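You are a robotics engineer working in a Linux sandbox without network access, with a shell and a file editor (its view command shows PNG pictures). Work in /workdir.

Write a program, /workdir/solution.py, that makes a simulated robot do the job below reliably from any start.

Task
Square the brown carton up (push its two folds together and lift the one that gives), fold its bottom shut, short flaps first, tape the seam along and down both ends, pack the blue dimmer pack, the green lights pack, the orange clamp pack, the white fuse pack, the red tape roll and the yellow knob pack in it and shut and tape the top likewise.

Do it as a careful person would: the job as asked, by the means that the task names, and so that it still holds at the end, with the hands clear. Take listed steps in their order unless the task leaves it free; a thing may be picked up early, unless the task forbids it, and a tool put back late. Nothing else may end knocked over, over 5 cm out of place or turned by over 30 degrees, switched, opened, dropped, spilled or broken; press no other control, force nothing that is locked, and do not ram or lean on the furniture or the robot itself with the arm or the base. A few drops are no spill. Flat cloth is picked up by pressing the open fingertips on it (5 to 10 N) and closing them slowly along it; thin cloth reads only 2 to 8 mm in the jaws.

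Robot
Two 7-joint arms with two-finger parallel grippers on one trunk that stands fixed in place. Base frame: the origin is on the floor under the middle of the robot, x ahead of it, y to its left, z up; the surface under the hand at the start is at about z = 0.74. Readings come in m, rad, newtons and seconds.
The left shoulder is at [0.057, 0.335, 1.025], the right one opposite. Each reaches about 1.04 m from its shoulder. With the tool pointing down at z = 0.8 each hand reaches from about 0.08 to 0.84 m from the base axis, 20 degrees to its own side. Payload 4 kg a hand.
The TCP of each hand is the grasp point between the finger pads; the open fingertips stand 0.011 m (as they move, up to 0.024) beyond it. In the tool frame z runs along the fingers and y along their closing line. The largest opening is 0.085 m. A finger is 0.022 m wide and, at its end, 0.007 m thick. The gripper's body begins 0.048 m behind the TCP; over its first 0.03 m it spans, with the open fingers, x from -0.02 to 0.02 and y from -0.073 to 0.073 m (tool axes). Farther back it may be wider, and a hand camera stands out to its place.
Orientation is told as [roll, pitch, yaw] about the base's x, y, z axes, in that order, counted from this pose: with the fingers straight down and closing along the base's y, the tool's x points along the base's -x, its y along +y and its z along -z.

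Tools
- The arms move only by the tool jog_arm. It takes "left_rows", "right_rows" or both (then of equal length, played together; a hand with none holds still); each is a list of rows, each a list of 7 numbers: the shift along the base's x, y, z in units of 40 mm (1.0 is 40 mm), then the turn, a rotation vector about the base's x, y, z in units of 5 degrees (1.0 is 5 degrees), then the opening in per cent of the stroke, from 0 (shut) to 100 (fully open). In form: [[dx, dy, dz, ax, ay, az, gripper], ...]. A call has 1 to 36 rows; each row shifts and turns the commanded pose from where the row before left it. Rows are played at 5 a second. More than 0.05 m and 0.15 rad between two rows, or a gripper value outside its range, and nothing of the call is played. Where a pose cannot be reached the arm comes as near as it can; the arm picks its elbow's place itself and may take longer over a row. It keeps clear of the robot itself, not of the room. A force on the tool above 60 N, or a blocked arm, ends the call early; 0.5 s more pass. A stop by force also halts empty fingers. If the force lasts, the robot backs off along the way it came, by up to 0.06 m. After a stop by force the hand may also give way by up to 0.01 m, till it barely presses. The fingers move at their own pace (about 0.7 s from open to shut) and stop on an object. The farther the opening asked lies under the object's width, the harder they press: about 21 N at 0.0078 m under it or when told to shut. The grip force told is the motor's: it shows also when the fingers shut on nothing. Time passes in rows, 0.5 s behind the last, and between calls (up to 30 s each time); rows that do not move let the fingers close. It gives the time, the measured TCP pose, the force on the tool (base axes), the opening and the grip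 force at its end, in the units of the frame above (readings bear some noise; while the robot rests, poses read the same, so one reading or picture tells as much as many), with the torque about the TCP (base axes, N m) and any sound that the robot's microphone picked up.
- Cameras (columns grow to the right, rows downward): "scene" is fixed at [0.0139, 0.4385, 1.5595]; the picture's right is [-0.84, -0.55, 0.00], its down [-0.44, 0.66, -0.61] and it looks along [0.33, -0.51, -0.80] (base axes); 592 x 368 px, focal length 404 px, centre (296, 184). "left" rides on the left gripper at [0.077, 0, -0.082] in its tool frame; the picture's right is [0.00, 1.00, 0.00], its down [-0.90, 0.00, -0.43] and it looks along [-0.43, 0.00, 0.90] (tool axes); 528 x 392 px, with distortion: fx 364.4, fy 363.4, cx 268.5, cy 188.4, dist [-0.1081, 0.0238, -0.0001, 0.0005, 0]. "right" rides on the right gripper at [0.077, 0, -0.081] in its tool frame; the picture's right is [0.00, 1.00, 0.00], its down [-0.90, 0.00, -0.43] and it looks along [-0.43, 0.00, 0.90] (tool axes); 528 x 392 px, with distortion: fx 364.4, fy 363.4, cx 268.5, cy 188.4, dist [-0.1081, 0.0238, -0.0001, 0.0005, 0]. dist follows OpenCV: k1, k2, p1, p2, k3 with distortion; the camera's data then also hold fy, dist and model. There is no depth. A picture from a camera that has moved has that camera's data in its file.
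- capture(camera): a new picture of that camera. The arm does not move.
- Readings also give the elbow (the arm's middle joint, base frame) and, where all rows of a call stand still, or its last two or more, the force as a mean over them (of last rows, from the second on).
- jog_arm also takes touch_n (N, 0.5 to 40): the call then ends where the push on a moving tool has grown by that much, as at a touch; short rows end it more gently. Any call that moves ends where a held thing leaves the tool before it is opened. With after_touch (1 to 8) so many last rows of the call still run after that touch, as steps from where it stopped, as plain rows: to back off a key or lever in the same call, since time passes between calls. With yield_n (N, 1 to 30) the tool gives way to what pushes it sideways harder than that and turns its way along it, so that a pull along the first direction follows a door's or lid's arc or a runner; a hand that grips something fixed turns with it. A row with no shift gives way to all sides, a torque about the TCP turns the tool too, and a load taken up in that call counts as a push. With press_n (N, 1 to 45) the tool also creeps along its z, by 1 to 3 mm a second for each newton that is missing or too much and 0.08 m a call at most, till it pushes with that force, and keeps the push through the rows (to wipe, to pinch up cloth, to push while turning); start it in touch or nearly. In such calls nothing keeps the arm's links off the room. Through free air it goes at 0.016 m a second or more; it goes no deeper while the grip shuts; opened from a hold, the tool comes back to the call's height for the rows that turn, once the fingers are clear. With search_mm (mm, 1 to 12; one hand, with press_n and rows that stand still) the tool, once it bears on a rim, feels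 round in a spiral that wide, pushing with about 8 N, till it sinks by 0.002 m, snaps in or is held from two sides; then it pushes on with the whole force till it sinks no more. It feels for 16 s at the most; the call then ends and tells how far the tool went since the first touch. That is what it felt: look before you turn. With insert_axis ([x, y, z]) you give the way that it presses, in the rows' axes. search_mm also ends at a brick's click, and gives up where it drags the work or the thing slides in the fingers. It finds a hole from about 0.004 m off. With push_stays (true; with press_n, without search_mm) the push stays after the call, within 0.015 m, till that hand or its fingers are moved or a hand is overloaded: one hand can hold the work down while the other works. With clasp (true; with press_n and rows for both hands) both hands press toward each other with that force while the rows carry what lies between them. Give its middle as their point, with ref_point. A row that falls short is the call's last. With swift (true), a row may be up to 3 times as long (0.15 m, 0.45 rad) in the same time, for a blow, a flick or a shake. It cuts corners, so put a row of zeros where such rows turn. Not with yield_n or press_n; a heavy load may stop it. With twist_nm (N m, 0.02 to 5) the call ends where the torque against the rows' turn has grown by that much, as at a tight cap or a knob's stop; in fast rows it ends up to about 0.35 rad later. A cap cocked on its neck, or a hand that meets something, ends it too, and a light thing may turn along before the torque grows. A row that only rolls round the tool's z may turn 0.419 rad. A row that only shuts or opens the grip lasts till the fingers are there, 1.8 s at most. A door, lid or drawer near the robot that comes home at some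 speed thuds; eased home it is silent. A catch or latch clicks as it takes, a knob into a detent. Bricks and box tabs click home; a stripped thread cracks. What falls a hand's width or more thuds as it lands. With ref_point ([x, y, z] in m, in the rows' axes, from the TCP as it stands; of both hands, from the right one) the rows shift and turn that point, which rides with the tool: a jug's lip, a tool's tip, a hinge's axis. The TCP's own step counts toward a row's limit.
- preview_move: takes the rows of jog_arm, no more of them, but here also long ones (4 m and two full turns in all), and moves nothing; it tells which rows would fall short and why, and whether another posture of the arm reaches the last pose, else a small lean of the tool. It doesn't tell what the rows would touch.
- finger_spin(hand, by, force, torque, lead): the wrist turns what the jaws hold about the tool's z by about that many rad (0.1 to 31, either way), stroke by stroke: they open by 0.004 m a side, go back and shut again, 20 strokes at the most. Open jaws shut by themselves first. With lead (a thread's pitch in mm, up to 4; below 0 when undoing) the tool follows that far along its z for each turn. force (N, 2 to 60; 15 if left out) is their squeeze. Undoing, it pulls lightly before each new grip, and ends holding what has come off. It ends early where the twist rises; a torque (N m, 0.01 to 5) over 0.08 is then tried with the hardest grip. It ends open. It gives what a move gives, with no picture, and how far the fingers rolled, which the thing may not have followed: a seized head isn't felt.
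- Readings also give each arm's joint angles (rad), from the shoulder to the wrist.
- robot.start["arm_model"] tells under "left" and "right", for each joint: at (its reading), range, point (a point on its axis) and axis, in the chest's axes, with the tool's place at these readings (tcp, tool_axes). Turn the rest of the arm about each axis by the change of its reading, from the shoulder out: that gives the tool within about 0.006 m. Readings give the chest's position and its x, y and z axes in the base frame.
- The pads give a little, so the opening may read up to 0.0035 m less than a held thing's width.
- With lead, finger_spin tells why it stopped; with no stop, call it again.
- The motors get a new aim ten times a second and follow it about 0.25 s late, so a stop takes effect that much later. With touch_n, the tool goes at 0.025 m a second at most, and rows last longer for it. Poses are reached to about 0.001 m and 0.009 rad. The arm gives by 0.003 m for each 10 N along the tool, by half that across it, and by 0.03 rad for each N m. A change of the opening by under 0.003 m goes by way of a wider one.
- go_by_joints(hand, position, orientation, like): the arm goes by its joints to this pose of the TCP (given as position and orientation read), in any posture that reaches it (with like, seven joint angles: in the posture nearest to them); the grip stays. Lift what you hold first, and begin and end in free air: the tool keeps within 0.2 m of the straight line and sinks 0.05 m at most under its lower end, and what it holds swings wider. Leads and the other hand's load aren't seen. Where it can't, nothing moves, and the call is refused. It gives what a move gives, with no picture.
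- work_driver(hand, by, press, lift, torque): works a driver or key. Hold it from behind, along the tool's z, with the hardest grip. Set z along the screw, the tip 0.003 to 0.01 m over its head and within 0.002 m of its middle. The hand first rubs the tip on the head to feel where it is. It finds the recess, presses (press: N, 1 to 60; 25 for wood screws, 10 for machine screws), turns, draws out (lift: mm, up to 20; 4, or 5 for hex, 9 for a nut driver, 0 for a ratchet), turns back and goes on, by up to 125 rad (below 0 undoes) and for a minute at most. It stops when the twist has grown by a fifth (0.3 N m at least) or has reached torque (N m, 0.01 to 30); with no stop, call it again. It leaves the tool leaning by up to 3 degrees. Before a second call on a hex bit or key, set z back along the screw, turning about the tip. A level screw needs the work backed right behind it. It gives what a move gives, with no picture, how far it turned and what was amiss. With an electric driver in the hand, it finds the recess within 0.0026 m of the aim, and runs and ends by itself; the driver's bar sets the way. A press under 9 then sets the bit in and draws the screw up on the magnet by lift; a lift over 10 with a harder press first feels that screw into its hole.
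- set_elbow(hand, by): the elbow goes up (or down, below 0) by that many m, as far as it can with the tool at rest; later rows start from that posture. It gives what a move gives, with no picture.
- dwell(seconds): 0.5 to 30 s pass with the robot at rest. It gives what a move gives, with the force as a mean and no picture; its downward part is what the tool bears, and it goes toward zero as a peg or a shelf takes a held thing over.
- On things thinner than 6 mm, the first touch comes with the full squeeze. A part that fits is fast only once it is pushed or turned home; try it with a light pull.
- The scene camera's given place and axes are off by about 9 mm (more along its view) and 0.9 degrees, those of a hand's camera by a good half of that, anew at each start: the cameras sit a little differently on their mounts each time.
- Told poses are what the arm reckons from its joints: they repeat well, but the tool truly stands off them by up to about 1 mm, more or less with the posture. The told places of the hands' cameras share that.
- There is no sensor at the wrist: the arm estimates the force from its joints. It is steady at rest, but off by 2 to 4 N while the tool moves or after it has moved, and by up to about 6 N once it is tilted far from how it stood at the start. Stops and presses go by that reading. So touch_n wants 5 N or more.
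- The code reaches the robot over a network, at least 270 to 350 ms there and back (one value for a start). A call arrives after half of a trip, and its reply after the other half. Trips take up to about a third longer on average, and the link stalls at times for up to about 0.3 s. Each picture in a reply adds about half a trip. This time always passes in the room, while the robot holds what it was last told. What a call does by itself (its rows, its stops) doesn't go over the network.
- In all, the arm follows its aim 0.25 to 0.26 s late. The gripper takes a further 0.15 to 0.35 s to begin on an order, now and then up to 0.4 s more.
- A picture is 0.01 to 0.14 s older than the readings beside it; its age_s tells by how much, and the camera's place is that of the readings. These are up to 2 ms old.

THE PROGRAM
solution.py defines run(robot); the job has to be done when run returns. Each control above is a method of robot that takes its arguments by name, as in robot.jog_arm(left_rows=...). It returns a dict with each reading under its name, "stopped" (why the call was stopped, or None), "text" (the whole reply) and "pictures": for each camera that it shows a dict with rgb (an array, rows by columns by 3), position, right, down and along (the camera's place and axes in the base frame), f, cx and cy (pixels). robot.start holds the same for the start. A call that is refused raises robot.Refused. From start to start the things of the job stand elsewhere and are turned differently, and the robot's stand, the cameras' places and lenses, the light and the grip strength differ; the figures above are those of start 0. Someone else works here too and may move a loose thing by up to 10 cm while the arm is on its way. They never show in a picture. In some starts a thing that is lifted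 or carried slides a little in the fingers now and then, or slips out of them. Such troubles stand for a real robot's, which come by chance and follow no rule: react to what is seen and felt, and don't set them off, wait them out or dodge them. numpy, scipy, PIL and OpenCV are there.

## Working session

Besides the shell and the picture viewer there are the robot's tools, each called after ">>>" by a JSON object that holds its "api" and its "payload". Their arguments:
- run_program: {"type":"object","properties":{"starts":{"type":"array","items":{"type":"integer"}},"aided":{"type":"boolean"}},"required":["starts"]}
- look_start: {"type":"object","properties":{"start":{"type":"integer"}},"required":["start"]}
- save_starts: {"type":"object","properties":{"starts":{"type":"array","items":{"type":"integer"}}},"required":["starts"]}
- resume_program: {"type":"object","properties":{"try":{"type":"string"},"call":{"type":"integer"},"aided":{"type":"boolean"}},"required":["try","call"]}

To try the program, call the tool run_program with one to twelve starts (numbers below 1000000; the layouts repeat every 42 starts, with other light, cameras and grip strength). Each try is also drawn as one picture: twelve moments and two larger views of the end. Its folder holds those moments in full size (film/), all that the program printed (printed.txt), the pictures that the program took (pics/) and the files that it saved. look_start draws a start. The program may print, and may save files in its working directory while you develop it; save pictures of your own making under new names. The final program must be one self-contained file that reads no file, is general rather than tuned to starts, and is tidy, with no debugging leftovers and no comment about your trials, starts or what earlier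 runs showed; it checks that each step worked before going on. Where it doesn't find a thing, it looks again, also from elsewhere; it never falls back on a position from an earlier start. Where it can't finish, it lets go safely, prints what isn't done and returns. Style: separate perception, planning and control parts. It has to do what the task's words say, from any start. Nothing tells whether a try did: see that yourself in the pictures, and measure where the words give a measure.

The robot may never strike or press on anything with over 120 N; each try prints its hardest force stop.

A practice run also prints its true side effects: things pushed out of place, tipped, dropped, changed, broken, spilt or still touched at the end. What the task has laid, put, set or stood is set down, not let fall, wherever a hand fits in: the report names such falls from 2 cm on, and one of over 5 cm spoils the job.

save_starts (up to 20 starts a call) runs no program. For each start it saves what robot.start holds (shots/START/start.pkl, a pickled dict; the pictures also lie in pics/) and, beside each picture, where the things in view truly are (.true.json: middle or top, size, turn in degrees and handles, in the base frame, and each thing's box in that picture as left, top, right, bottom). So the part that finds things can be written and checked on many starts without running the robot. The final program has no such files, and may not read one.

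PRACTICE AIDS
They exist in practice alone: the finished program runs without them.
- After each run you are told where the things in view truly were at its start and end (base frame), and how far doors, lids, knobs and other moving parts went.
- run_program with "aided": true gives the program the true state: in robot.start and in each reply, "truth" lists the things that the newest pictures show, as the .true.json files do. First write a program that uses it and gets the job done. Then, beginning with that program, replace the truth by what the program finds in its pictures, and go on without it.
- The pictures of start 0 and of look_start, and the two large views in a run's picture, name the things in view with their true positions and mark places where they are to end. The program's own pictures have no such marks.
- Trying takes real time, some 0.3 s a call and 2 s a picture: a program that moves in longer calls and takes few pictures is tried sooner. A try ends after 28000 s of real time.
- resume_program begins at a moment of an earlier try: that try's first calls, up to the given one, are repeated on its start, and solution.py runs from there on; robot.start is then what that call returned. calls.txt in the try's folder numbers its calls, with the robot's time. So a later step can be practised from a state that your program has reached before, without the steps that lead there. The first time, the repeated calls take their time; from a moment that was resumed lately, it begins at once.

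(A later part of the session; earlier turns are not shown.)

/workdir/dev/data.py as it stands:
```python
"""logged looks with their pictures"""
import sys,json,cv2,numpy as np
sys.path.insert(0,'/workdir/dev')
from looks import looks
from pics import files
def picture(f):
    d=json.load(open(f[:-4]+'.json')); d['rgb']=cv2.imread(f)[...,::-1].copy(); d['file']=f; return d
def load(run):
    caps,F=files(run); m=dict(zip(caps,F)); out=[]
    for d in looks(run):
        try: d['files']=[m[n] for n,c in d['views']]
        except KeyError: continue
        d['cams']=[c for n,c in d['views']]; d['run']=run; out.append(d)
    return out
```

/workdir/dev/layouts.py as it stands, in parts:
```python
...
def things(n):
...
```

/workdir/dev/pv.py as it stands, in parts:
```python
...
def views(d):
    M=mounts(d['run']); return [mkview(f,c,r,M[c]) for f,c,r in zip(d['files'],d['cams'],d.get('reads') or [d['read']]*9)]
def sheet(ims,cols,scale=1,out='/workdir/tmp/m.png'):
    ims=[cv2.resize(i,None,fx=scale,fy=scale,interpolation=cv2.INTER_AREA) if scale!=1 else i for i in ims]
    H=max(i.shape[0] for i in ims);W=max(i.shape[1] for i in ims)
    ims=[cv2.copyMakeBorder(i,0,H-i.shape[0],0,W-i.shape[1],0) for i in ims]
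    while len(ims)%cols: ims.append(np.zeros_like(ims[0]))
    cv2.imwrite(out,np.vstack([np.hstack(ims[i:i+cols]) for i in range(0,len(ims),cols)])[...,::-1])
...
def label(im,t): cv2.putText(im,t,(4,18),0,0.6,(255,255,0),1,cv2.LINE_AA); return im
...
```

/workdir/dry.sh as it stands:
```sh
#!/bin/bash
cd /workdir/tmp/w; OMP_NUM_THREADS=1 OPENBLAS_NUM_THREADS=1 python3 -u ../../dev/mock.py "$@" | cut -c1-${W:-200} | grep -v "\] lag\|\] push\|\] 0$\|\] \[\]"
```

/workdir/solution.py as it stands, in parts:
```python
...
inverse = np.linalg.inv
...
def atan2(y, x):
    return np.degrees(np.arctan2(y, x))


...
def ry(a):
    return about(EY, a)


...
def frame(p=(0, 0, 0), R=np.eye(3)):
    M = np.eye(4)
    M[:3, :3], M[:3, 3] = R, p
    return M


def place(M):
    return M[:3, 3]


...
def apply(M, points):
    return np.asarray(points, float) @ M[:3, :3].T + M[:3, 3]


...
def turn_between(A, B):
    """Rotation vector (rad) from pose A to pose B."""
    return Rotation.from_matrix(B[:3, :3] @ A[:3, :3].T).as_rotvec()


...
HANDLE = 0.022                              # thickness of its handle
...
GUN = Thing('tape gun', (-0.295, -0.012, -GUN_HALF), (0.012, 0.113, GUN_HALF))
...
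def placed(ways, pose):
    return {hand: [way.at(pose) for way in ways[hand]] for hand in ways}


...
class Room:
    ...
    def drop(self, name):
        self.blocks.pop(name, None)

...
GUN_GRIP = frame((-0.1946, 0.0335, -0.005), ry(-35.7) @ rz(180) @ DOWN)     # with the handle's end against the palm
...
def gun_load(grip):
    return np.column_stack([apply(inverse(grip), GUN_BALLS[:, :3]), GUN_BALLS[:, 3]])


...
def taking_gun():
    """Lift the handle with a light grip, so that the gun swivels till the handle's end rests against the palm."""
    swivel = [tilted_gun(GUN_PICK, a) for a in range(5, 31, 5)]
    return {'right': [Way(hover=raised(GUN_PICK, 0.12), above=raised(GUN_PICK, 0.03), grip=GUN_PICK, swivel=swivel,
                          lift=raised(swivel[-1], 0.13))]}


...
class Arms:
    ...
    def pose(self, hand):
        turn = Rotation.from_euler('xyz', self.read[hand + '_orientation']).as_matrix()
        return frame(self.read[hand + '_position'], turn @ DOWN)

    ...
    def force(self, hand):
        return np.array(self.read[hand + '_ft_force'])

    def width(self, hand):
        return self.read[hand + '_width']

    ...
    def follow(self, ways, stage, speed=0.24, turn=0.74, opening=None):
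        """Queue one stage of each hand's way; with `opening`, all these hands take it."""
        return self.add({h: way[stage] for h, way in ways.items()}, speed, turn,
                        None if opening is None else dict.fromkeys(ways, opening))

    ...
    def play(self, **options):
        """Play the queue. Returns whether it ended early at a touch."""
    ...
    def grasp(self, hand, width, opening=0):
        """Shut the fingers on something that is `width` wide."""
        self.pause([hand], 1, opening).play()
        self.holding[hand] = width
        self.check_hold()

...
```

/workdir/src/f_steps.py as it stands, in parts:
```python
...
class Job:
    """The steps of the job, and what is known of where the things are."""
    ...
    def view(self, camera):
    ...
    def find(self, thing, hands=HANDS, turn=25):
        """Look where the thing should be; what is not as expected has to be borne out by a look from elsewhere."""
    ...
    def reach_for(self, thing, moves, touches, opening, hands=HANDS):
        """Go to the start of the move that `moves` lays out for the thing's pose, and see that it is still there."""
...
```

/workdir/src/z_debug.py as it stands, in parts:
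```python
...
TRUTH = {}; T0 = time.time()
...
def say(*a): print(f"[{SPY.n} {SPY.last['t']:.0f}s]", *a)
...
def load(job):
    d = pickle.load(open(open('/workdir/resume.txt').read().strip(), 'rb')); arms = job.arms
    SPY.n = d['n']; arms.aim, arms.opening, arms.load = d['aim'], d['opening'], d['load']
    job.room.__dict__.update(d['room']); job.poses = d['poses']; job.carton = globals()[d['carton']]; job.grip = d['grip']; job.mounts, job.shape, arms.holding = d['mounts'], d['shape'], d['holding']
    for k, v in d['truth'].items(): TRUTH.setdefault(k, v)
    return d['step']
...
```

```bash
cd /workdir; cat > tmp/p16.py <<'EOF'
exec(open('/workdir/dev/pv.py').read())
ims=[]
for run in sys.argv[1:]:
  L=[d for d in load(run) if d['kind']=='grip' and d['thing']=='GUN'][:4]
  for d in L:
    v=views(d)[0]; ims.append(label(v.rgb.copy(),run+' %d'%d['n']))
sheet(ims,4,0.62)
EOF
python3 tmp/p16.py 052_start52 052_start53; cat dev/log.py; python3 dev/log.py 133 152 runs/052_start52 | cut -c1-220
```

```text
import sys,glob,numpy as np
from numpy import array,float64
d=sorted(glob.glob('runs/*'))[-1] if len(sys.argv)<4 else sys.argv[3]
a,b=int(sys.argv[1]),int(sys.argv[2])
for l in open(d+'/log.txt'):
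    n,name,k,r=eval(l)
    if a<=n<=b:
        print(n,name,r['t'],r['stopped'])
        for h in ('left','right'): print('  ',h,r[h+'_position'],r[h+'_orientation'],'F',r[h+'_ft_force'],'w',r[h+'_width'],r[h+'_grasp_force'],'q',r[h+'_joint angles'])
        for x in r:
            if 'sound' in x or 'heard' in x: print('  ',x,r[x])
        for t in r.get('truth') or []:
            if 'gun' in t['name']: print('  ',t)
134 jog_arm 414.6 None
   left [0.3679, -0.0674, 1.1807] [0.023, 0.436, 2.339] F [1.4, 0.1, 0.9] w 0.0847 0.0 q [0.017, 0.515, -1.583, 1.342, 0.782, 1.419, -0.67]
   right [0.3675, -0.5736, 0.769] [0.002, 0.241, 3.06] F [-0.5, 0.5, 0.1] w 0.0553 0.0 q [-1.004, 0.635, -0.279, 2.227, 0.079, 0.113, 0.634]
135 jog_arm 416.2 None
   left [0.3679, -0.0674, 1.1807] [0.023, 0.436, 2.339] F [0.9, 0.2, 0.4] w 0.0847 0.0 q [0.017, 0.515, -1.583, 1.342, 0.782, 1.419, -0.67]
   right [0.3674, -0.5738, 0.7692] [0.002, 0.242, 3.058] F [-1.0, 0.9, 0.5] w 0.022 8.0 q [-1.004, 0.634, -0.279, 2.227, 0.077, 0.113, 0.632]
136 jog_arm 420.0 None
   left [0.368, -0.0675, 1.1807] [0.023, 0.436, 2.339] F [1.5, 0.5, 1.3] w 0.0847 0.0 q [0.017, 0.515, -1.583, 1.342, 0.782, 1.419, -0.67]
   right [0.4081, -0.5776, 0.8645] [0.003, 0.237, 3.06] F [-0.9, -0.8, -4.3] w 0.022 8.9 q [-0.977, 0.442, -0.342, 2.042, 0.031, 0.482, 0.572]
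137 jog_arm 421.2 None
   left [0.368, -0.0675, 1.1807] [0.023, 0.436, 2.339] F [2.0, 0.2, 1.6] w 0.0847 0.0 q [0.017, 0.515, -1.583, 1.342, 0.782, 1.419, -0.67]
   right [0.4086, -0.5773, 0.8649] [0.005, 0.241, 3.06] F [-0.6, 0.0, -4.2] w 0.022 21.5 q [-0.979, 0.44, -0.344, 2.044, 0.031, 0.478, 0.572]
138 jog_arm 424.2 None
   left [0.3679, -0.0674, 1.1807] [0.023, 0.436, 2.339] F [1.2, 0.1, 0.7] w 0.0847 0.1 q [0.017, 0.515, -1.583, 1.342, 0.782, 1.419, -0.67]
   right [0.4091, -0.5766, 0.9942] [0.005, 0.239, 3.061] F [-0.6, -0.2, -4.0] w 0.022 21.4 q [-1.038, 0.227, -0.391, 1.827, -0.052, 0.901, 0.613]
140 go_by_joints 429.8 None
   left [0.4003, -0.1157, 1.081] [-0.145, 0.091, 1.571] F [1.9, 0.4, 0.3] w 0.0847 0.1 q [0.483, 0.665, -1.019, 1.093, 0.677, 1.525, 0.222]
   right [0.4089, -0.577, 0.9947] [0.006, 0.241, 3.06] F [-1.0, 0.1, -5.7] w 0.022 21.4 q [-1.04, 0.227, -0.391, 1.826, -0.052, 0.902, 0.613]
141 go_by_joints 433.3 None
   left [0.3851, -0.1671, 0.997] [0.004, -0.258, 0.739] F [2.7, 1.3, 0.1] w 0.0847 0.0 q [0.922, 0.846, -0.541, 0.845, 0.623, 1.655, 1.091]
   right [0.4088, -0.577, 0.9947] [0.006, 0.241, 3.06] F [-0.6, 0.2, -4.3] w 0.022 21.3 q [-1.04, 0.227, -0.391, 1.826, -0.052, 0.902, 0.613]
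142 jog_arm 435.1 None
   left [0.3861, -0.1678, 0.9985] [0.0, -0.263, 0.75] F [2.1, 0.8, -0.7] w 0.0699 0.0 q [0.927, 0.848, -0.536, 0.833, 0.627, 1.663, 1.084]
   right [0.4088, -0.5771, 1.1547] [0.005, 0.239, 3.061] F [-1.1, -0.1, -4.4] w 0.022 21.2 q [-1.026, 0.14, -0.367, 1.4, -0.079, 1.41, 0.592]
143 go_by_joints 438.7 None
   left [0.3861, -0.1678, 0.9984] [0.0, -0.263, 0.75] F [2.1, 0.1, -0.4] w 0.0699 0.0 q [0.927, 0.85, -0.536, 0.833, 0.627, 1.663, 1.084]
   right [0.5068, -0.4713, 1.1304] [-0.508, -0.119, 2.513] F [-1.6, -0.7, -3.4] w 0.022 21.7 q [-1.084, 0.504, -0.799, 1.199, -0.166, 1.541, -0.302]
144 go_by_joints 442.3 None
   left [0.386, -0.1678, 0.9985] [0.0, -0.263, 0.75] F [3.5, 0.2, 0.8] w 0.0699 0.1 q [0.927, 0.85, -0.536, 0.833, 0.627, 1.663, 1.084]
   right [0.5297, -0.4232, 1.2056] [-0.691, -0.88, 2.196] F [0.2, -0.2, -3.2] w 0.022 21.5 q [-1.171, 0.862, -1.264, 1.002, -0.244, 1.669, -1.211]
145 go_by_joints 445.3 None
   left [0.3861, -0.1676, 0.9984] [0.0, -0.263, 0.75] F [2.7, 0.0, 1.3] w 0.0699 0.1 q [0.927, 0.85, -0.536, 0.833, 0.627, 1.663, 1.084]
   right [0.4854, -0.0688, 1.1854] [-0.599, -0.852, 2.787] F [0.6, -1.8, -2.0] w 0.022 21.9 q [-0.415, 0.853, -1.255, 1.03, -0.183, 1.588, -1.265]
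146 jog_arm 446.3 None
   left [0.3862, -0.1676, 0.9984] [0.0, -0.263, 0.75] F [2.2, -0.2, 1.1] w 0.0699 0.0 q [0.927, 0.848, -0.536, 0.833, 0.627, 1.663, 1.086]
   right [0.4847, -0.0695, 1.1852] [-0.602, -0.851, 2.799] F [1.1, -1.5, -2.8] w 0.022 21.2 q [-0.414, 0.857, -1.255, 1.025, -0.182, 1.595, -1.26]
149 jog_arm 450.9 None
   left [0.3868, -0.1682, 0.9301] [-0.009, -0.26, 0.745] F [0.4, 0.5, 15.5] w 0.0735 5.2 q [0.902, 0.881, -0.525, 1.0, 0.637, 1.478, 1.012]
   right [0.4845, -0.0695, 1.1853] [-0.602, -0.851, 2.799] F [-0.2, -1.7, -2.8] w 0.022 21.8 q [-0.414, 0.857, -1.255, 1.025, -0.182, 1.595, -1.26]
150 jog_arm 453.9 None
   left [0.3869, -0.1683, 0.9301] [-0.01, -0.26, 0.747] F [0.0, 1.2, 15.7] w 0.0735 5.9 q [0.902, 0.88, -0.525, 1.002, 0.637, 1.477, 1.011]
   right [0.5302, -0.027, 1.062] [-0.134, -0.949, 2.421] F [0.8, -0.9, -2.2] w 0.022 21.8 q [-0.136, 1.075, -1.056, 0.805, -0.08, 1.698, -1.407]
151 jog_arm 455.8 None
   left [0.3859, -0.1688, 0.9303] [-0.012, -0.258, 0.752] F [0.3, 1.3, 14.9] w 0.0735 6.0 q [0.902, 0.88, -0.525, 1.0, 0.635, 1.477, 1.005]
   right [0.5111, -0.0451, 1.063] [-0.185, -0.946, 2.454] F [5.5, 3.2, -1.9] w 0.022 21.4 q [-0.239, 1.035, -1.108, 0.967, -0.077, 1.611, -1.377]
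152 jog_arm 460.6 None
   left [0.3863, -0.1684, 0.9301] [-0.012, -0.26, 0.752] F [0.0, 1.6, 13.2] w 0.0735 6.0 q [0.902, 0.88, -0.524, 1.002, 0.637, 1.477, 1.005]
   right [0.4558, -0.0939, 1.1243] [-0.148, -0.946, 2.431] F [0.8, 0.0, 7.2] w 0.022 21.2 q [-0.401, 0.885, -1.168, 1.114, -0.161, 1.663, -1.408]
```

View /workdir/tmp/m.png

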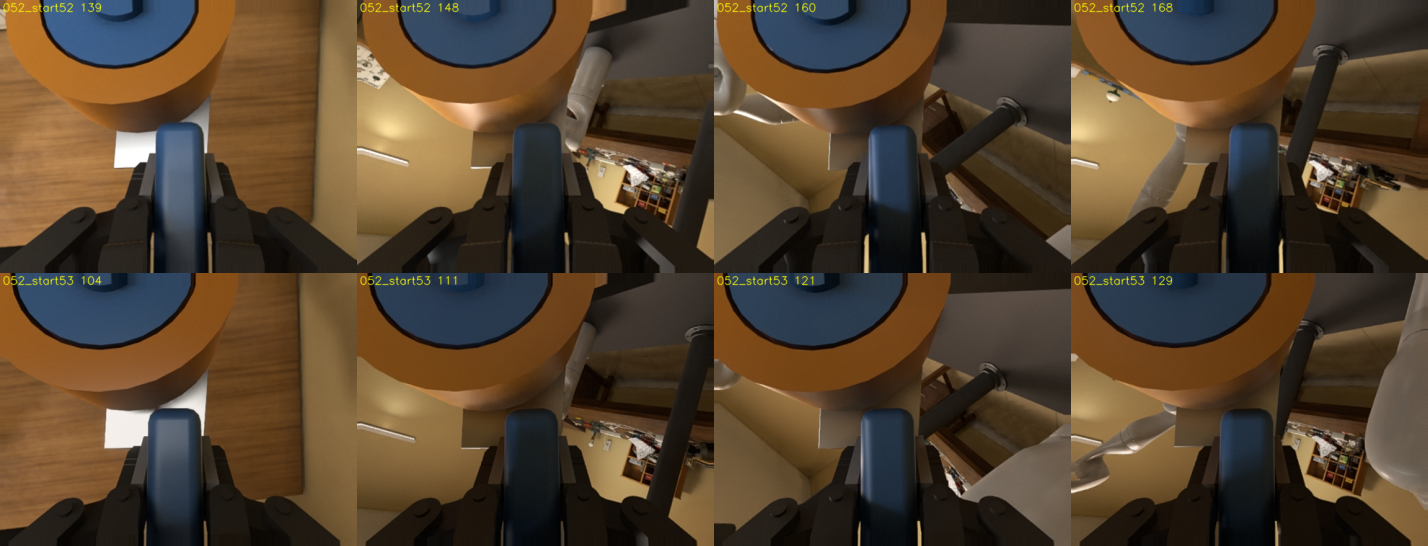

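```bash
cd /workdir; cat > tmp/p17.py <<'EOF'
exec(open('/workdir/dev/pv.py').read())
ims=[]
for a in sys.argv[1:]:
  run,ns=a.split(':'); L=load(run)
  for n in ns.split(','):
    d=[d for d in L if d['n']==int(n)][0]
    for v in views(d)[-1:]: ims.append(label(v.rgb.copy(),run+' %d'%d['n']))
sheet(ims,3,float(os.environ.get('S',0.8)))
EOF
python3 tmp/p17.py 052_start52:174,178,180 052_start53:316,318,320 052_start56:347,349,351
```

```text
(no output)
```

View /workdir/tmp/m.png

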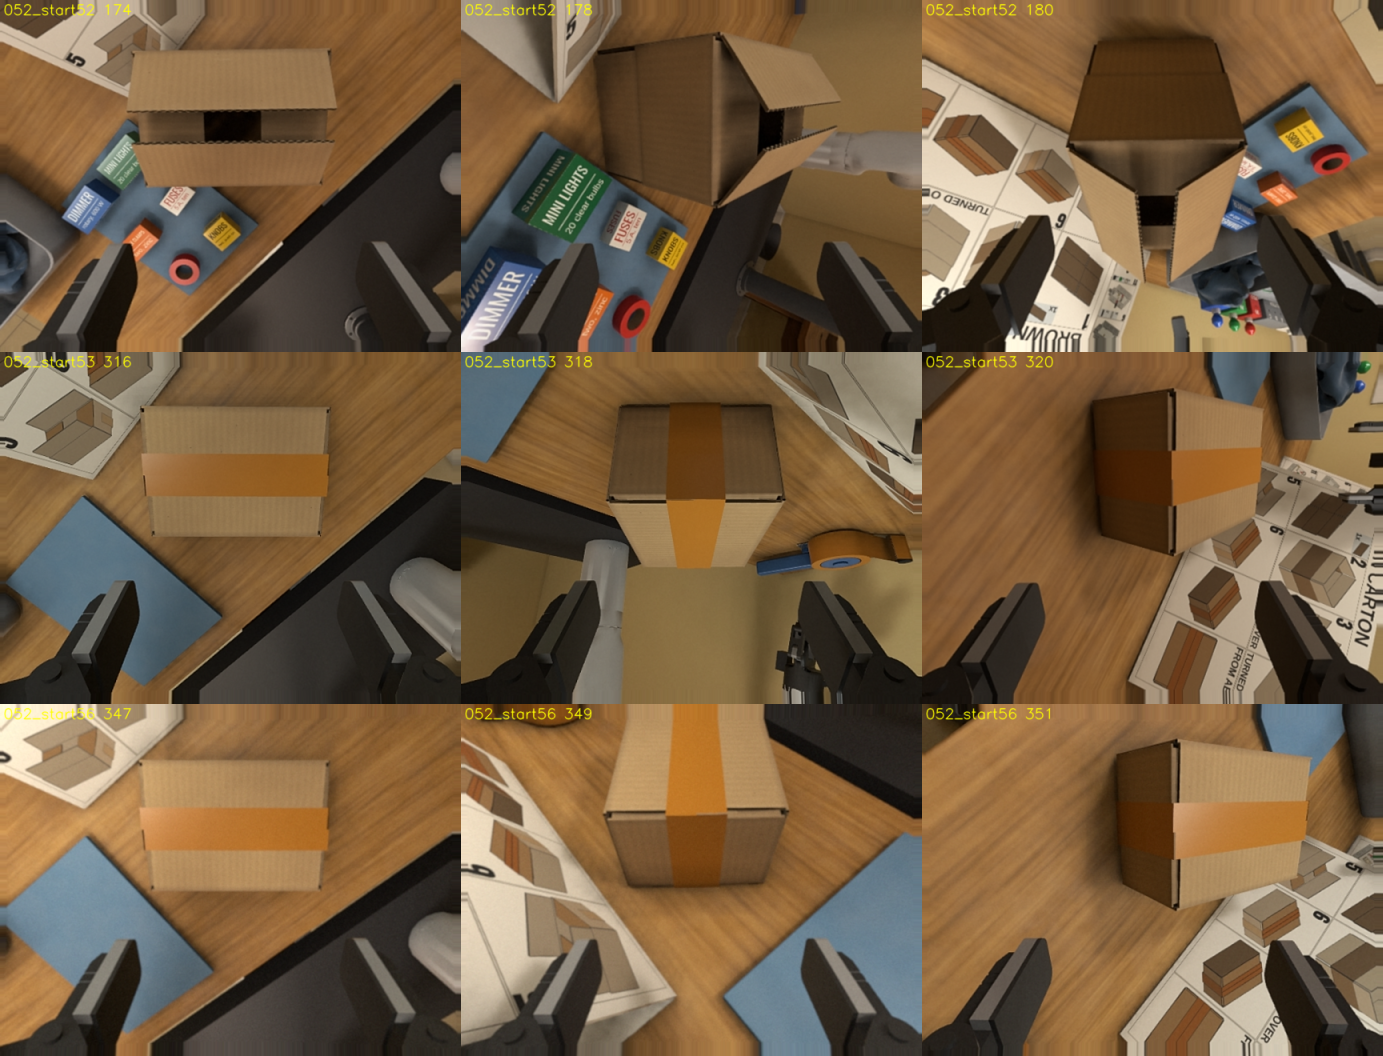

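```bash
cd /workdir; sed -n 125,135p runs/052_start52/calls.txt; cat > mk.sh <<'EOF'
#!/bin/bash
# builds the development solution
cd /workdir; cat src/[a-d]_*.py src/e[0-9]_*.py src/f_steps.py dev/stub.py src/z_debug.py $1 > solution.py; python3 -m py_compile solution.py
EOF
cat > tmp/exp1.py <<'EOF'

def true_grip(job, tag):
    arms=job.arms; arms.play(); job.view('right'); tool=arms.pose('right')
    G = tool @ inverse(GUN_GRIP); g = TRUTH['blue tape gun']; c = apply(inverse(G), g['centre']); h = apply(inverse(G), g['handles'][0])
    a = atan2(h[2] - c[2], c[0] - h[0]); m = (c + h) / 2; T = inverse(frame([m[0], 0, m[2]], ry(a)) @ frame([0.1885, 0, 0])) @ GUN_GRIP
    say(tag, ((place(T) - place(GUN_GRIP)) * 1000).round(1), '%.1f' % np.degrees(turn_between(GUN_GRIP, T)[1]), c, h, arms.width('right'), arms.force('right'), arms.read['right_wrist_torque'], arms.heard); return T
def take_gun(self):
    arms = self.arms
    self.find(GUN, ('right',))
    ways = self.reach_for(GUN, lambda pose: placed(taking_gun(), pose), ('tape gun', 'table'), 0.055, ('right',))
    arms.follow(ways, 'above').follow(ways, 'grip', 0.05).play()
    arms.grasp('right', HANDLE, HANDLE - 0.0035)
    true_grip(self,'gripped')
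    arms.follow(ways, 'swivel', 0.05).play()
    true_grip(self,'swivelled')
    arms.grasp('right', HANDLE)
    true_grip(self,'hard')
    arms.follow(ways, 'lift', 0.1).play()
    T=true_grip(self,'lifted')
    self.room.drop(GUN.name)
    self.grip, self.arms.load['right'] = T, gun_load(T)
Job.take_gun=take_gun
EOF
./mk.sh tmp/exp1.py; echo /workdir/runs/052_start52/ck_4.pkl > resume.txt; echo 4 > last.txt
```

```text
125 383.5 s capture
126 391.3 s jog_arm
127 395.9 s jog_arm
128 401.2 s jog_arm
129 401.5 s capture
130 407.6 s jog_arm
131 407.9 s capture
132 411.7 s jog_arm
133 412.0 s capture
134 414.6 s jog_arm
135 416.2 s jog_arm
```

>>> {"api": "resume_program", "payload": {"try": "052_start52", "call": 129, "aided": true}}

```text
start 52: the program ran to its end; ended at 521 s after 51 calls; force stops 0; side effects: none; picture: runs/053_start52/film.png
truly, at the start (base frame, m): brown carton middle [0.357, -0.136, 0.742], turned -97.0 degrees; blue dimmer pack middle [0.501, 0.144, 0.771], turned -87.0 degrees; brown carton inside top [0.312, -0.13, 0.814], turned -97.0 degrees; green lights pack middle [0.504, 0.038, 0.771], turned -91.0 degrees; orange clamp pack middle [0.401, 0.141, 0.766], turned -92.0 degrees; white fuse pack middle [0.404, 0.035, 0.762], turned -85.0 degrees; red tape roll middle [0.303, 0.139, 0.76], turned -89.0 degrees; yellow knob pack middle [0.306, 0.033, 0.765], turned -93.0 degrees; carton leaflet middle [0.654, -0.248, 0.873], turned -89.0 degrees; brown carton back top flap middle [0.425, -0.285, 0.751], turned to 0.0 degrees (shut 90.0, open 0.0); blue t-shirt middle [0.652, 0.333, 0.788], its own corners (two of the hem, then the upper outer ends) [[0.644, 0.428, 0.748], [0.671, 0.323, 0.746], [0.523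, 0.414, 0.756], [0.712, 0.403, 0.745]], the middle of its top edge [0.62, 0.223, 0.748], 12% lying open; grey laundry basket middle [0.63, 0.325, 0.785], turned -180.0 degrees; goods board middle [0.402, 0.089, 0.745], turned -89.0 degrees; brown carton front top flap middle [0.442, -0.146, 0.742], turned to -0.0 degrees (shut 90.0, open 0.0); brown carton back wall middle [0.339, -0.274, 0.751], turned to 178.0 degrees (shut 90.0, open 0.0); brown carton left top flap middle [0.442, -0.116, 0.748], turned to 0.0 degrees (shut 90.0, open 0.0)
truly, at the end (base frame, m): brown carton middle [0.383, -0.091, 0.861], turned -137.0 degrees; blue dimmer pack middle [0.501, 0.144, 0.771], turned -87.0 degrees; brown carton inside top [0.432, -0.143, 0.906], turned -137.0 degrees; green lights pack middle [0.504, 0.038, 0.771], turned -91.0 degrees; orange clamp pack middle [0.401, 0.141, 0.766], turned -92.0 degrees; white fuse pack middle [0.404, 0.035, 0.762], turned -85.0 degrees; red tape roll middle [0.303, 0.139, 0.76], turned -89.0 degrees; yellow knob pack middle [0.306, 0.033, 0.765], turned -93.0 degrees; brown carton right bottom flap middle [0.382, -0.19, 0.908], turned to 90.1 degrees (shut 90.0, open 0.0); brown carton right wall middle [0.356, -0.214, 0.861], turned to 88.6 degrees (shut 90.0, open 0.0); brown carton left bottom flap middle [0.478, -0.099, 0.908], turned to 90.0 degrees (shut 90.0, open 0.0); brown carton left wall middle [0.505, -0.075, 0.861], turned to 88.6 degrees (shut 90.0, open 0.0); brown carton back bottom flap middle [0.454, -0.172, 0.912], turned to 90.1 degrees (shut 90.0, open 0.0); brown carton front bottom flap middle [0.407, -0.117, 0.912], turned to 90.3 degrees (shut 90.0, open 0.0); brown carton back wall middle [0.478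, -0.198, 0.861], turned to 91.4 degrees (shut 90.0, open 0.0); brown carton right top flap middle [0.356, -0.213, 0.779], turned to 0.0 degrees (shut 90.0, open 0.0)
truly, parts that move: brown carton back top flap turns from 90 (shut) to 0 (open) degrees: 0 at the start, -0.5 to 1.4 on the way, 1.4 at the end; brown carton front top flap turns from 90 (shut) to 0 (open) degrees: -0 at the start, -0 to 1.7 on the way, 1.3 at the end; brown carton back wall turns from 90 (shut) to 0 (open) degrees: 178 at the start, 45 to 178 on the way, 91.4 at the end; brown carton left top flap turns from 90 (shut) to 0 (open) degrees: 0 at the start, 0 to 0 on the way, 0 at the end; brown carton left wall turns from 90 (shut) to 0 (open) degrees: 2 at the start, 2 to 135 on the way, 88.6 at the end; brown carton right bottom flap turns from 90 (shut) to 0 (open) degrees: -0 at the start, -0 to 90.1 on the way, 90.1 at the end; brown carton back bottom flap turns from 90 (shut) to 0 (open) degrees: 0 at the start, -20.4 to 90.3 on the way, 90.1 at the end; brown carton left bottom flap turns from 90 (shut) to 0 (open) degrees: 0 at the start, 0 to 90.1 on the way, 90 at the end
```

```bash
cd /workdir; cut -c1-230 runs/053_start52/out.txt
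```

```text
[129 402s] STEP 4 tape its bottom call 129 cpu 1 real 411
[131 406s] find GUN r [ 0.552 -0.623] -5 off 4 e0.55 c0.57 s1.00 err [0.7 3.1 0.  0.4] 
[136 414s] gripped [5.7 0.  5.5] 21.7 [-0.1504  0.0509  0.012 ] [-0.2376  0.0336 -0.0227] 0.022 [-0.4 -0.2  0.1] [-0.04, 0.24, 0.06] []
[138 418s] swivelled [-1.2  0.   1.2] -3.9 [-0.1408  0.0511 -0.0049] [-0.2334  0.033   0.0014] 0.022 [-1.7  0.2 -3.8] [-0.29, 0.29, 0.11] []
[140 420s] hard [-1.4  0.   1.5] -3.8 [-0.1401  0.051  -0.0051] [-0.2336  0.0327  0.0011] 0.022 [-0.7 -1.2 -4.4] [-0.04, 0.37, 0.11] []
[142 423s] lifted [-1.1  0.   1.8] -4.1 [-0.1409  0.0514 -0.0056] [-0.2335  0.0332  0.001 ] 0.022 [ 0.7  0.7 -5.2] [-0.09, 0.42, 0.19] []
[147 438s] moved BOTTOM_FOLDED 5 e0.29 c1.10 s0.70 true [-1.   1.7  0.   0. ]
[148 438s]    hand 0.21 0.21 [-2. -2.  1.] -4.4
[148 438s] in hand [0. 0. 0.] 0.0 true [-2.  0.  1.] -4.0
[149 442s] straddled L F[ 4.  2. 20.] e[ 2.  0. 11.] w73.9 R F[-1.  0. -3.] e[-0.  0.  0.] w22.0
[151 447s] lag 0.0087 0.0
[151 447s] far L F[ 3.  2. 19.] e[ 1. -1. 11.] w73.5 R F[ 4.  2. -3.] e[3. 2. 1.] w22.4
[152 452s] half L F[ 1.  2. 18.] e[ 1. -1. 11.] w73.5 R F[0. 0. 6.] e[-1.  1.  5.] w22.0
  [153] TEXT ['stopped in row 4 (left hand): the held thing left the tool; the commanded pose is now the measured one']
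[154 456s] elbow [0.0239] [0.0239]
[156 464s] along L F[ 1. -1.  1.] e[-0. -0. -1.] w69.9 R F[1. 1. 6.] e[ 1. -0.  2.] w22.4
[156 464s] elbow [0.0338] [0.]
[158 469s] steadied L F[ 1.  3. 23.] e[ 0. -1. 14.] w42.0 R F[0. 1. 5.] e[ 1. -0.  2.] w22.4
[159 469s]    hand 0.13 0.17 [-3. -2. 30.] -15.2
[159 469s] in hand [0. 0. 0.] 0.0 true [-1.  0.  2.] -3.0
[161 474s] lag 0.0045 0.0
[162 475s] lag 0.0051 0.001511293017094603
[162 475s] near L F[ 1.  2. 22.] e[-0. -2. 14.] w42.4 R F[-6. -4. -1.] e[-2. -1. -1.] w23.2
[163 478s] leg L F[ 1.  2. 22.] e[-0. -2. 14.] w42.4 R F[-4. -4. -1.] e[-2. -2. -0.] w23.2
  [164] TEXT ['heard: snap']
[164 480s] cut L F[ 1.  2. 22.] e[-0. -1. 14.] w42.4 R F[-7. -6. -0.] e[-3. -1.  0.] w23.6
[164 480s] ['rip', 'rip', 'rip', 'rip', 'rip', 'rip', 'rip', 'rip', 'rip', 'rip', 'rip', 'rip', 'snap']
  [165] TEXT ['stopped in row 11 (left hand): the held thing left the tool; the commanded pose is now the measured one']
[166 485s] ['rip', 'rip', 'rip', 'rip', 'rip', 'rip', 'rip', 'rip', 'rip', 'rip', 'rip', 'rip', 'snap']
[170 493s]    hand 0.23 0.23 [-6.  0.  8.] 2.8
[170 493s] in hand [0. 0. 0.] 0.0 true [-3.  0.  0.] -1.9
[176 508s] find BOTTOM_TAPED l [ 0.428 -0.144] 42 off 13 e0.38 c0.73 s1.00 [ 2 90 90 90 90] err [-2.7  0.5  0.  -0.6] 
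[176 508s] seam 0.89
[176 508s]   plan tape check_tape 0.0s cost 100.0 []
[178 513s] tape 1 1.0 0.062
[178 513s]   plan tape check_tape 0.1s cost 3.4 [('l', '2.1', 5, 1, 0)]
[180 521s] tape -1 1.0 0.06
[180 521s] DONE
```

```bash
cd /workdir; rm resume.txt last.txt; sed -n '/STEP 6/,/STEP 12/p' runs/052_start56/out.txt | grep -v "plan do\|   hand" | cut -c1-170; for n in 53 55 57; do grep -E "in hand|packed" runs/052_start$n/out.txt | sed -n '5,16p' | cut -c1-100 | paste - - | cut -c1-200; done
```

```text
[199 585s] STEP 6 pack the blue dimmer pack call 199 cpu 134 real 820
[203 595s] gripped blue dimmer pack L F[-0.  0.  0.] e[-0. -0.  1.] w50.0 R F[ 0. -1.  0.] e[1. 0. 0.] w85.3
[205 600s] in hand [0. 0. 0.] 0.0 true [-0. -0.  3.] tilt 0
[206 603s] put L F[-2.  2.  3.] e[-0.  0.  2.] w50.0 R F[-0. -1.  1.] e[0. 0. 1.] w85.3
[209 607s] packed blue dimmer pack [-44.   0. -25.] -0 0
[209 607s] STEP 7 pack the green lights pack call 209 cpu 135 real 850
[217 628s] gripped green lights pack L F[-2.  0.  3.] e[0. 0. 1.] w50.8 R F[ 1. -1.  0.] e[0. 0. 0.] w85.3
[219 631s] in hand [0. 0. 0.] 0.0 true [-1.  0.  0.] tilt 0
[220 634s] put L F[-1.  0. -0.] e[ 0.  1. -0.] w50.8 R F[ 0. -0.  0.] e[1. 0. 0.] w85.3
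[223 638s] packed green lights pack [ 46.  -0. -25.] -0 0
[223 638s] STEP 8 pack the orange clamp pack call 223 cpu 138 real 890
[227 651s] gripped orange clamp pack L F[ 0. -0.  0.] e[0. 1. 0.] w42.1 R F[ 0. -1.  2.] e[1. 0. 0.] w85.3
[229 655s] in hand [0. 0. 0.] 0.0 true [1. 0. 0.] tilt 0
[230 659s] put L F[1. 1. 0.] e[-0.  0.  1.] w42.1 R F[ 0. -1.  1.] e[0. 0. 1.] w85.3
[233 663s] packed orange clamp pack [-60.   1.  10.] -0 0
[233 663s] STEP 9 pack the white fuse pack call 233 cpu 139 real 922
[237 671s] gripped white fuse pack L F[-1.  1.  2.] e[ 0. -0.  0.] w35.9 R F[ 0. -0.  2.] e[0. 0. 1.] w85.3
  [238] TEXT ['stopped in row 8 (left hand): the held thing left the tool; the commanded pose is now the measured one']
[238 674s] TROUBLE the left hand has lost its hold ['pack', 'play', '<lambda>', 'check_hold']
[238 674s]  L F[-3. -1. -1.] e[0. 0. 0.] w0.0 R F[ 1. -1.  0.] e[0. 0. 0.] w85.3
[243 683s] gripped white fuse pack L F[-1. -0.  0.] e[ 1. -0.  0.] w35.9 R F[-0. -1.  1.] e[0. 1. 0.] w85.3
[245 686s] in hand [0. 0. 0.] 0.0 true [ 0. -0.  1.] tilt 0
[246 689s] put L F[ 0. -1. -2.] e[ 1.  0. -0.] w35.9 R F[-0. -2.  1.] e[1. 0. 1.] w85.3
[249 693s] packed white fuse pack [ 3. -1.  6.] -0 0
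[249 693s] STEP 10 pack the red tape roll call 249 cpu 140 real 959
[253 704s] gripped red tape roll L F[-1.  1. -0.] e[ 0.  0. -0.] w54.0 R F[-0. -1.  1.] e[0. 1. 1.] w85.3
[255 708s] in hand [0. 0. 0.] 0.0 true [-0. -0. -1.] tilt 0
[256 711s] put L F[-0. -1. -0.] e[ 1.  1. -0.] w54.0 R F[-0. -0.  1.] e[0. 1. 1.] w85.3
[259 715s] packed red tape roll [ 3. -1. 26.] 59 0
[259 715s] STEP 11 pack the yellow knob pack call 259 cpu 142 real 985
[263 724s] gripped yellow knob pack L F[-0. -0.  0.] e[-0. -1.  1.] w45.1 R F[ 0. -2.  1.] e[0. 1. 0.] w85.3
[265 728s] in hand [0. 0. 0.] 0.0 true [ 1. -1. -0.] tilt 0
[266 731s] put L F[-1.  0. -0.] e[1. 0. 0.] w45.1 R F[-0. -1.  1.] e[1. 0. 1.] w85.3
[269 735s] packed yellow knob pack [62. -1.  9.] 89 0
[269 735s] STEP 12 fold its top shut call 269 cpu 143 real 1007
[184 555s] in hand [0. 0. 0.] 0.0 true [ 1.  1. -1.] tilt 0	[188 562s] packed blue dimmer pack [-45.  -0. -25.] 0 0
[196 586s] in hand [0. 0. 0.] 0.0 true [-1. -0.  1.] tilt 0	[200 594s] packed green lights pack [ 46.   0. -25.] 0 0
[206 609s] in hand [0. 0. 0.] 0.0 true [ 1. -0. -0.] tilt 0	[210 616s] packed orange clamp pack [-62.  -0.  10.] 0 0
[216 628s] in hand [0. 0. 0.] 0.0 true [-1. -1. -0.] tilt 0	[220 635s] packed white fuse pack [2. 1. 6.] 0 0
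[226 649s] in hand [0. 0. 0.] 0.0 true [ 0. -1.  0.] tilt 1	[230 655s] packed red tape roll [ 2. -1. 26.] 30 0
[236 669s] in hand [0. 0. 0.] 0.0 true [0. 1. 1.] tilt 0	[240 676s] packed yellow knob pack [62.  1.  9.] 0 0
[187 580s] in hand [0. 0. 0.] 0.0 true [-1.  0.  0.] tilt 0	[191 588s] packed blue dimmer pack [-43.   0. -25.] 1 0
[197 606s] in hand [0. 0. 0.] 0.0 true [ 1. -1. -1.] tilt 0	[201 614s] packed green lights pack [ 47.  -1. -25.] 1 0
[207 627s] in hand [0. 0. 0.] 0.0 true [ 0.  0. -0.] tilt 0	[211 634s] packed orange clamp pack [-60.  -1.  10.] -0 0
[217 651s] in hand [14. -2. 12.] 6.2 true [ 1. -0.  1.] tilt 0	[221 660s] packed white fuse pack [-4.  0. 20.] -0 36
[227 672s] in hand [0. 0. 0.] 0.0 true [ 0. -0.  1.] tilt 0	[231 679s] packed red tape roll [50. -4.  5.] 15 0
[237 692s] in hand [0. 0. 0.] 0.0 true [ 2. -1. -0.] tilt 0	[241 700s] packed yellow knob pack [60. -1. 27.] 1 0
[171 503s] in hand [0. 0. 0.] 0.0 true [ 1.  0. -1.] tilt 0	[175 510s] packed blue dimmer pack [-43.   0. -25.] -0 0
[181 524s] in hand [0. 0. 0.] 0.0 true [-0.  0.  0.] tilt 0	[185 532s] packed green lights pack [ 46.   1. -25.] -0 0
[191 546s] in hand [0. 0. 0.] 0.0 true [-1.  0.  0.] tilt 0	[195 553s] packed orange clamp pack [-59.   1.  10.] -0 0
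[201 568s] in hand [0. 0. 0.] 0.0 true [0. 0. 0.] tilt 0	[205 575s] packed white fuse pack [4. 0. 6.] 1 0
[211 588s] in hand [0. 0. 0.] 0.0 true [-0.  1.  1.] tilt 0	[215 595s] packed red tape roll [ 4. -1. 26.] 28 0
[221 608s] in hand [0. 0. 0.] 0.0 true [ 1.  0. -1.] tilt 0	[225 615s] packed yellow knob pack [62.  0.  9.] 1 0
```

```bash
cd /workdir; ./mk.sh; cut -c1-150 runs/052_start54/out.txt | head -22; echo 2 > last.txt; ./dry.sh 12 54; rm last.txt; cat tmp/t3.py; python3 - <<'EOF'
import sys; sys.path.insert(0,'/workdir/dev')
from layouts import things
for n in range(42):
    T={t['name']:t for t in things(n)}; L=T['carton leaflet']; print(n, L['centre'][:2], L['yaw'], end=' | ' if n%4<3 else '\n')
EOF
```

```text
[0 0s] STEP 0 find the things call 0 cpu 0 real 0
[8 14s] table 0.348 -0.738
[20 37s] mount 6 [ 1.7 -0.4  1.6] [ 0.23 -0.12  0.16]
[20 37s] mount 7 [-1.6  2.4 -2.6] [-0.12 -0.25 -0.29]
[20 37s] table 0.348 -0.742
[20 37s] find LEAFLET r [ 0.727 -0.194] -2 off 25 e0.45 c0.60 s0.56 err [ 4.2 -2.3  0.   1.5] 
[20 37s] find FLAT r [ 0.505 -0.161] 22 off 128 e0.39 c1.00 s0.93 err [-2.4 -0.5  0.  -0. ] 
[20 37s] find GUN r [ 0.702 -0.575] -0 off 53 e0.41 c0.53 s0.95 err [ 0.3 -0.2  0.  -0. ] 
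[20 37s] find GOODS_BOARD l [0.541 0.135] 1 off 129 e0.54 c0.79 s1.00 err [-0.3 -1.4  0.   0.3] 
[20 37s] find blue dimmer p l [0.639 0.189] 94 off 171 e0.40 c0.95 s1.00 err [-0.9 -0.6  0.   0.5] 
[20 37s] find green lights  l [0.641 0.083] -90 off 173 e0.42 c0.73 s1.00 err [-0.7 -0.6  0.   0.6] 
[20 37s] find orange clamp  l [0.539 0.187] -92 off 101 e0.50 c0.72 s1.00 err [-0.9 -1.   0.  -0.1] 
[20 37s] find white fuse pa l [0.542 0.081] 94 off 98 e0.55 c0.92 s1.00 err [-0.5 -1.1  0.  -1.2] 
[20 37s] find red tape roll l [0.442 0.184] -31 off 110 e0.47 c0.97 s1.00 err [-0.1 -2.   0.5  0. ] 
[20 37s] find yellow knob p l [0.443 0.079] 87 off 147 e0.50 c0.85 s1.00 err [-0.6 -1.3  0.   0.1] 
[20 37s] STEP 1 square the carton up call 20 cpu 20 real 78
[22 58s] find FLAT l [ 0.507 -0.162] 22 off 3 e0.42 c0.99 s0.99 err [ 0.2 -1.3  0.  -0. ] 
[22 58s]   spot lay_ready 0.3s [ 0.498 -0.142] 0 0.0 [0.6 0. ]
[26 66s] pressed L F[-1. -0.  6.] e[ 1. -2.  6.] w86.0 R F[-3. -1. 13.] e[0. 0. 7.] w85.6
[29 73s] find FLAT l [ 0.5   -0.144] 1 off 4 e0.41 c0.96 s0.94 err [ 0.1 -1.2  0.  -0. ] 
[29 73s]   spot lay_ready 0.0s [ 0.5   -0.144] 1 0.0 [0. 0.]
[32 82s] moved FLAT 5 e0.40 c1.18 s0.75 true [ 0.2 -1.2  0.  -0. ]
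===== 12
[0 0s] STEP 0 find the things call 0 cpu 0 real 0
[20 34s] STEP 1 square the carton up call 20 cpu 2 real 2
[22 37s]   spot lay_ready 0.1s [ 0.498 -0.144] 0 0.0 [0.6 0. ]
[29 48s]   spot lay_ready 0.0s [ 0.498 -0.144] 0 0.0 [0. 0.]
[40 87s] STEP 2 stand it bottom up call 40 cpu 3 real 3
[40 87s]   spot station 1.6s [ 0.468 -0.094] 35 2.1 [2.7 1.6 0.  0.  0.  0. ]
[40 87s]   spot stand_up 3.5s [ 0.468 -0.119] 85 0.0 [0.5 0.2]
[59 130s] DONE
===== 54
[0 0s] STEP 0 find the things call 0 cpu 18 real 0
[20 34s] STEP 1 square the carton up call 20 cpu 19 real 2
[22 37s]   spot lay_ready 0.1s [ 0.498 -0.144] 0 0.0 [0.6 0. ]
[29 48s]   spot lay_ready 0.0s [ 0.498 -0.144] 0 0.0 [0. 0.]
[40 87s] STEP 2 stand it bottom up call 40 cpu 21 real 3
[40 87s]   spot station 1.3s [ 0.468 -0.094] 35 2.1 [2.7 1.6 0.  0.  0.  0. ]
[40 87s]   spot stand_up 3.6s [ 0.468 -0.119] 85 0.0 [0.5 0.2]
[59 130s] DONE
exec(open('/workdir/dev/off2.py').read())
for n in map(int,sys.argv[1:]): explain(*until_fail(n))
0 [0.656, -0.15] -91.0 | 1 [0.71, -0.295] -90.0 | 2 [0.77, -0.262] -94.0 | 3 [np.float64(0.76), np.float64(-0.34500000000000003)] -90
4 [0.692, -0.206] -89.0 | 5 [0.669, -0.265] -93.0 | 6 [0.758, -0.208] -85.0 | 7 [0.667, -0.32] -91.0
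8 [0.705, -0.178] -96.0 | 9 [0.708, -0.195] -87.0 | 10 [0.654, -0.248] -89.0 | 11 [0.65, -0.291] -86.0
12 [np.float64(0.81), np.float64(-0.195)] -90 | 13 [0.656, -0.214] -84.0 | 14 [0.66, -0.245] -90.0 | 15 [np.float64(0.76), np.float64(-0.245)] -90
16 [0.666, -0.246] -88.0 | 17 [0.64, -0.315] -83.0 | 18 [0.707, -0.17] -93.0 | 19 [0.66, -0.195] -90.0
20 [np.float64(0.76), np.float64(-0.29500000000000004)] -90 | 21 [0.653, -0.268] -91.0 | 22 [0.673, -0.346] -89.0 | 23 [np.float64(0.7100000000000001), np.float64(-0.195)] -90
24 [0.666, -0.314] -88.0 | 25 [0.653, -0.189] -87.0 | 26 [np.float64(0.76), np.float64(-0.14500000000000002)] -90 | 27 [0.695, -0.309] -91.0
28 [np.float64(0.66), np.float64(-0.29500000000000004)] -90 | 29 [np.float64(0.76), np.float64(-0.245)] -90 | 30 [0.66, -0.195] -90.0 | 31 [0.654, -0.159] -93.0
32 [0.671, -0.252] -91.0 | 33 [np.float64(0.7100000000000001), np.float64(-0.29500000000000004)] -90 | 34 [0.696, -0.271] -98.0 | 35 [np.float64(0.9600000000000001), np.float64(-0.245)] -90
36 [0.719, -0.21] -89.0 | 37 [0.71, -0.345] -90.0 | 38 [0.653, -0.363] -88.0 | 39 [0.658, -0.268] -88.0
40 [np.float64(0.7100000000000001), np.float64(-0.195)] -90 | 41 [np.float64(0.7100000000000001), np.float64(-0.195)] -90 | 
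```

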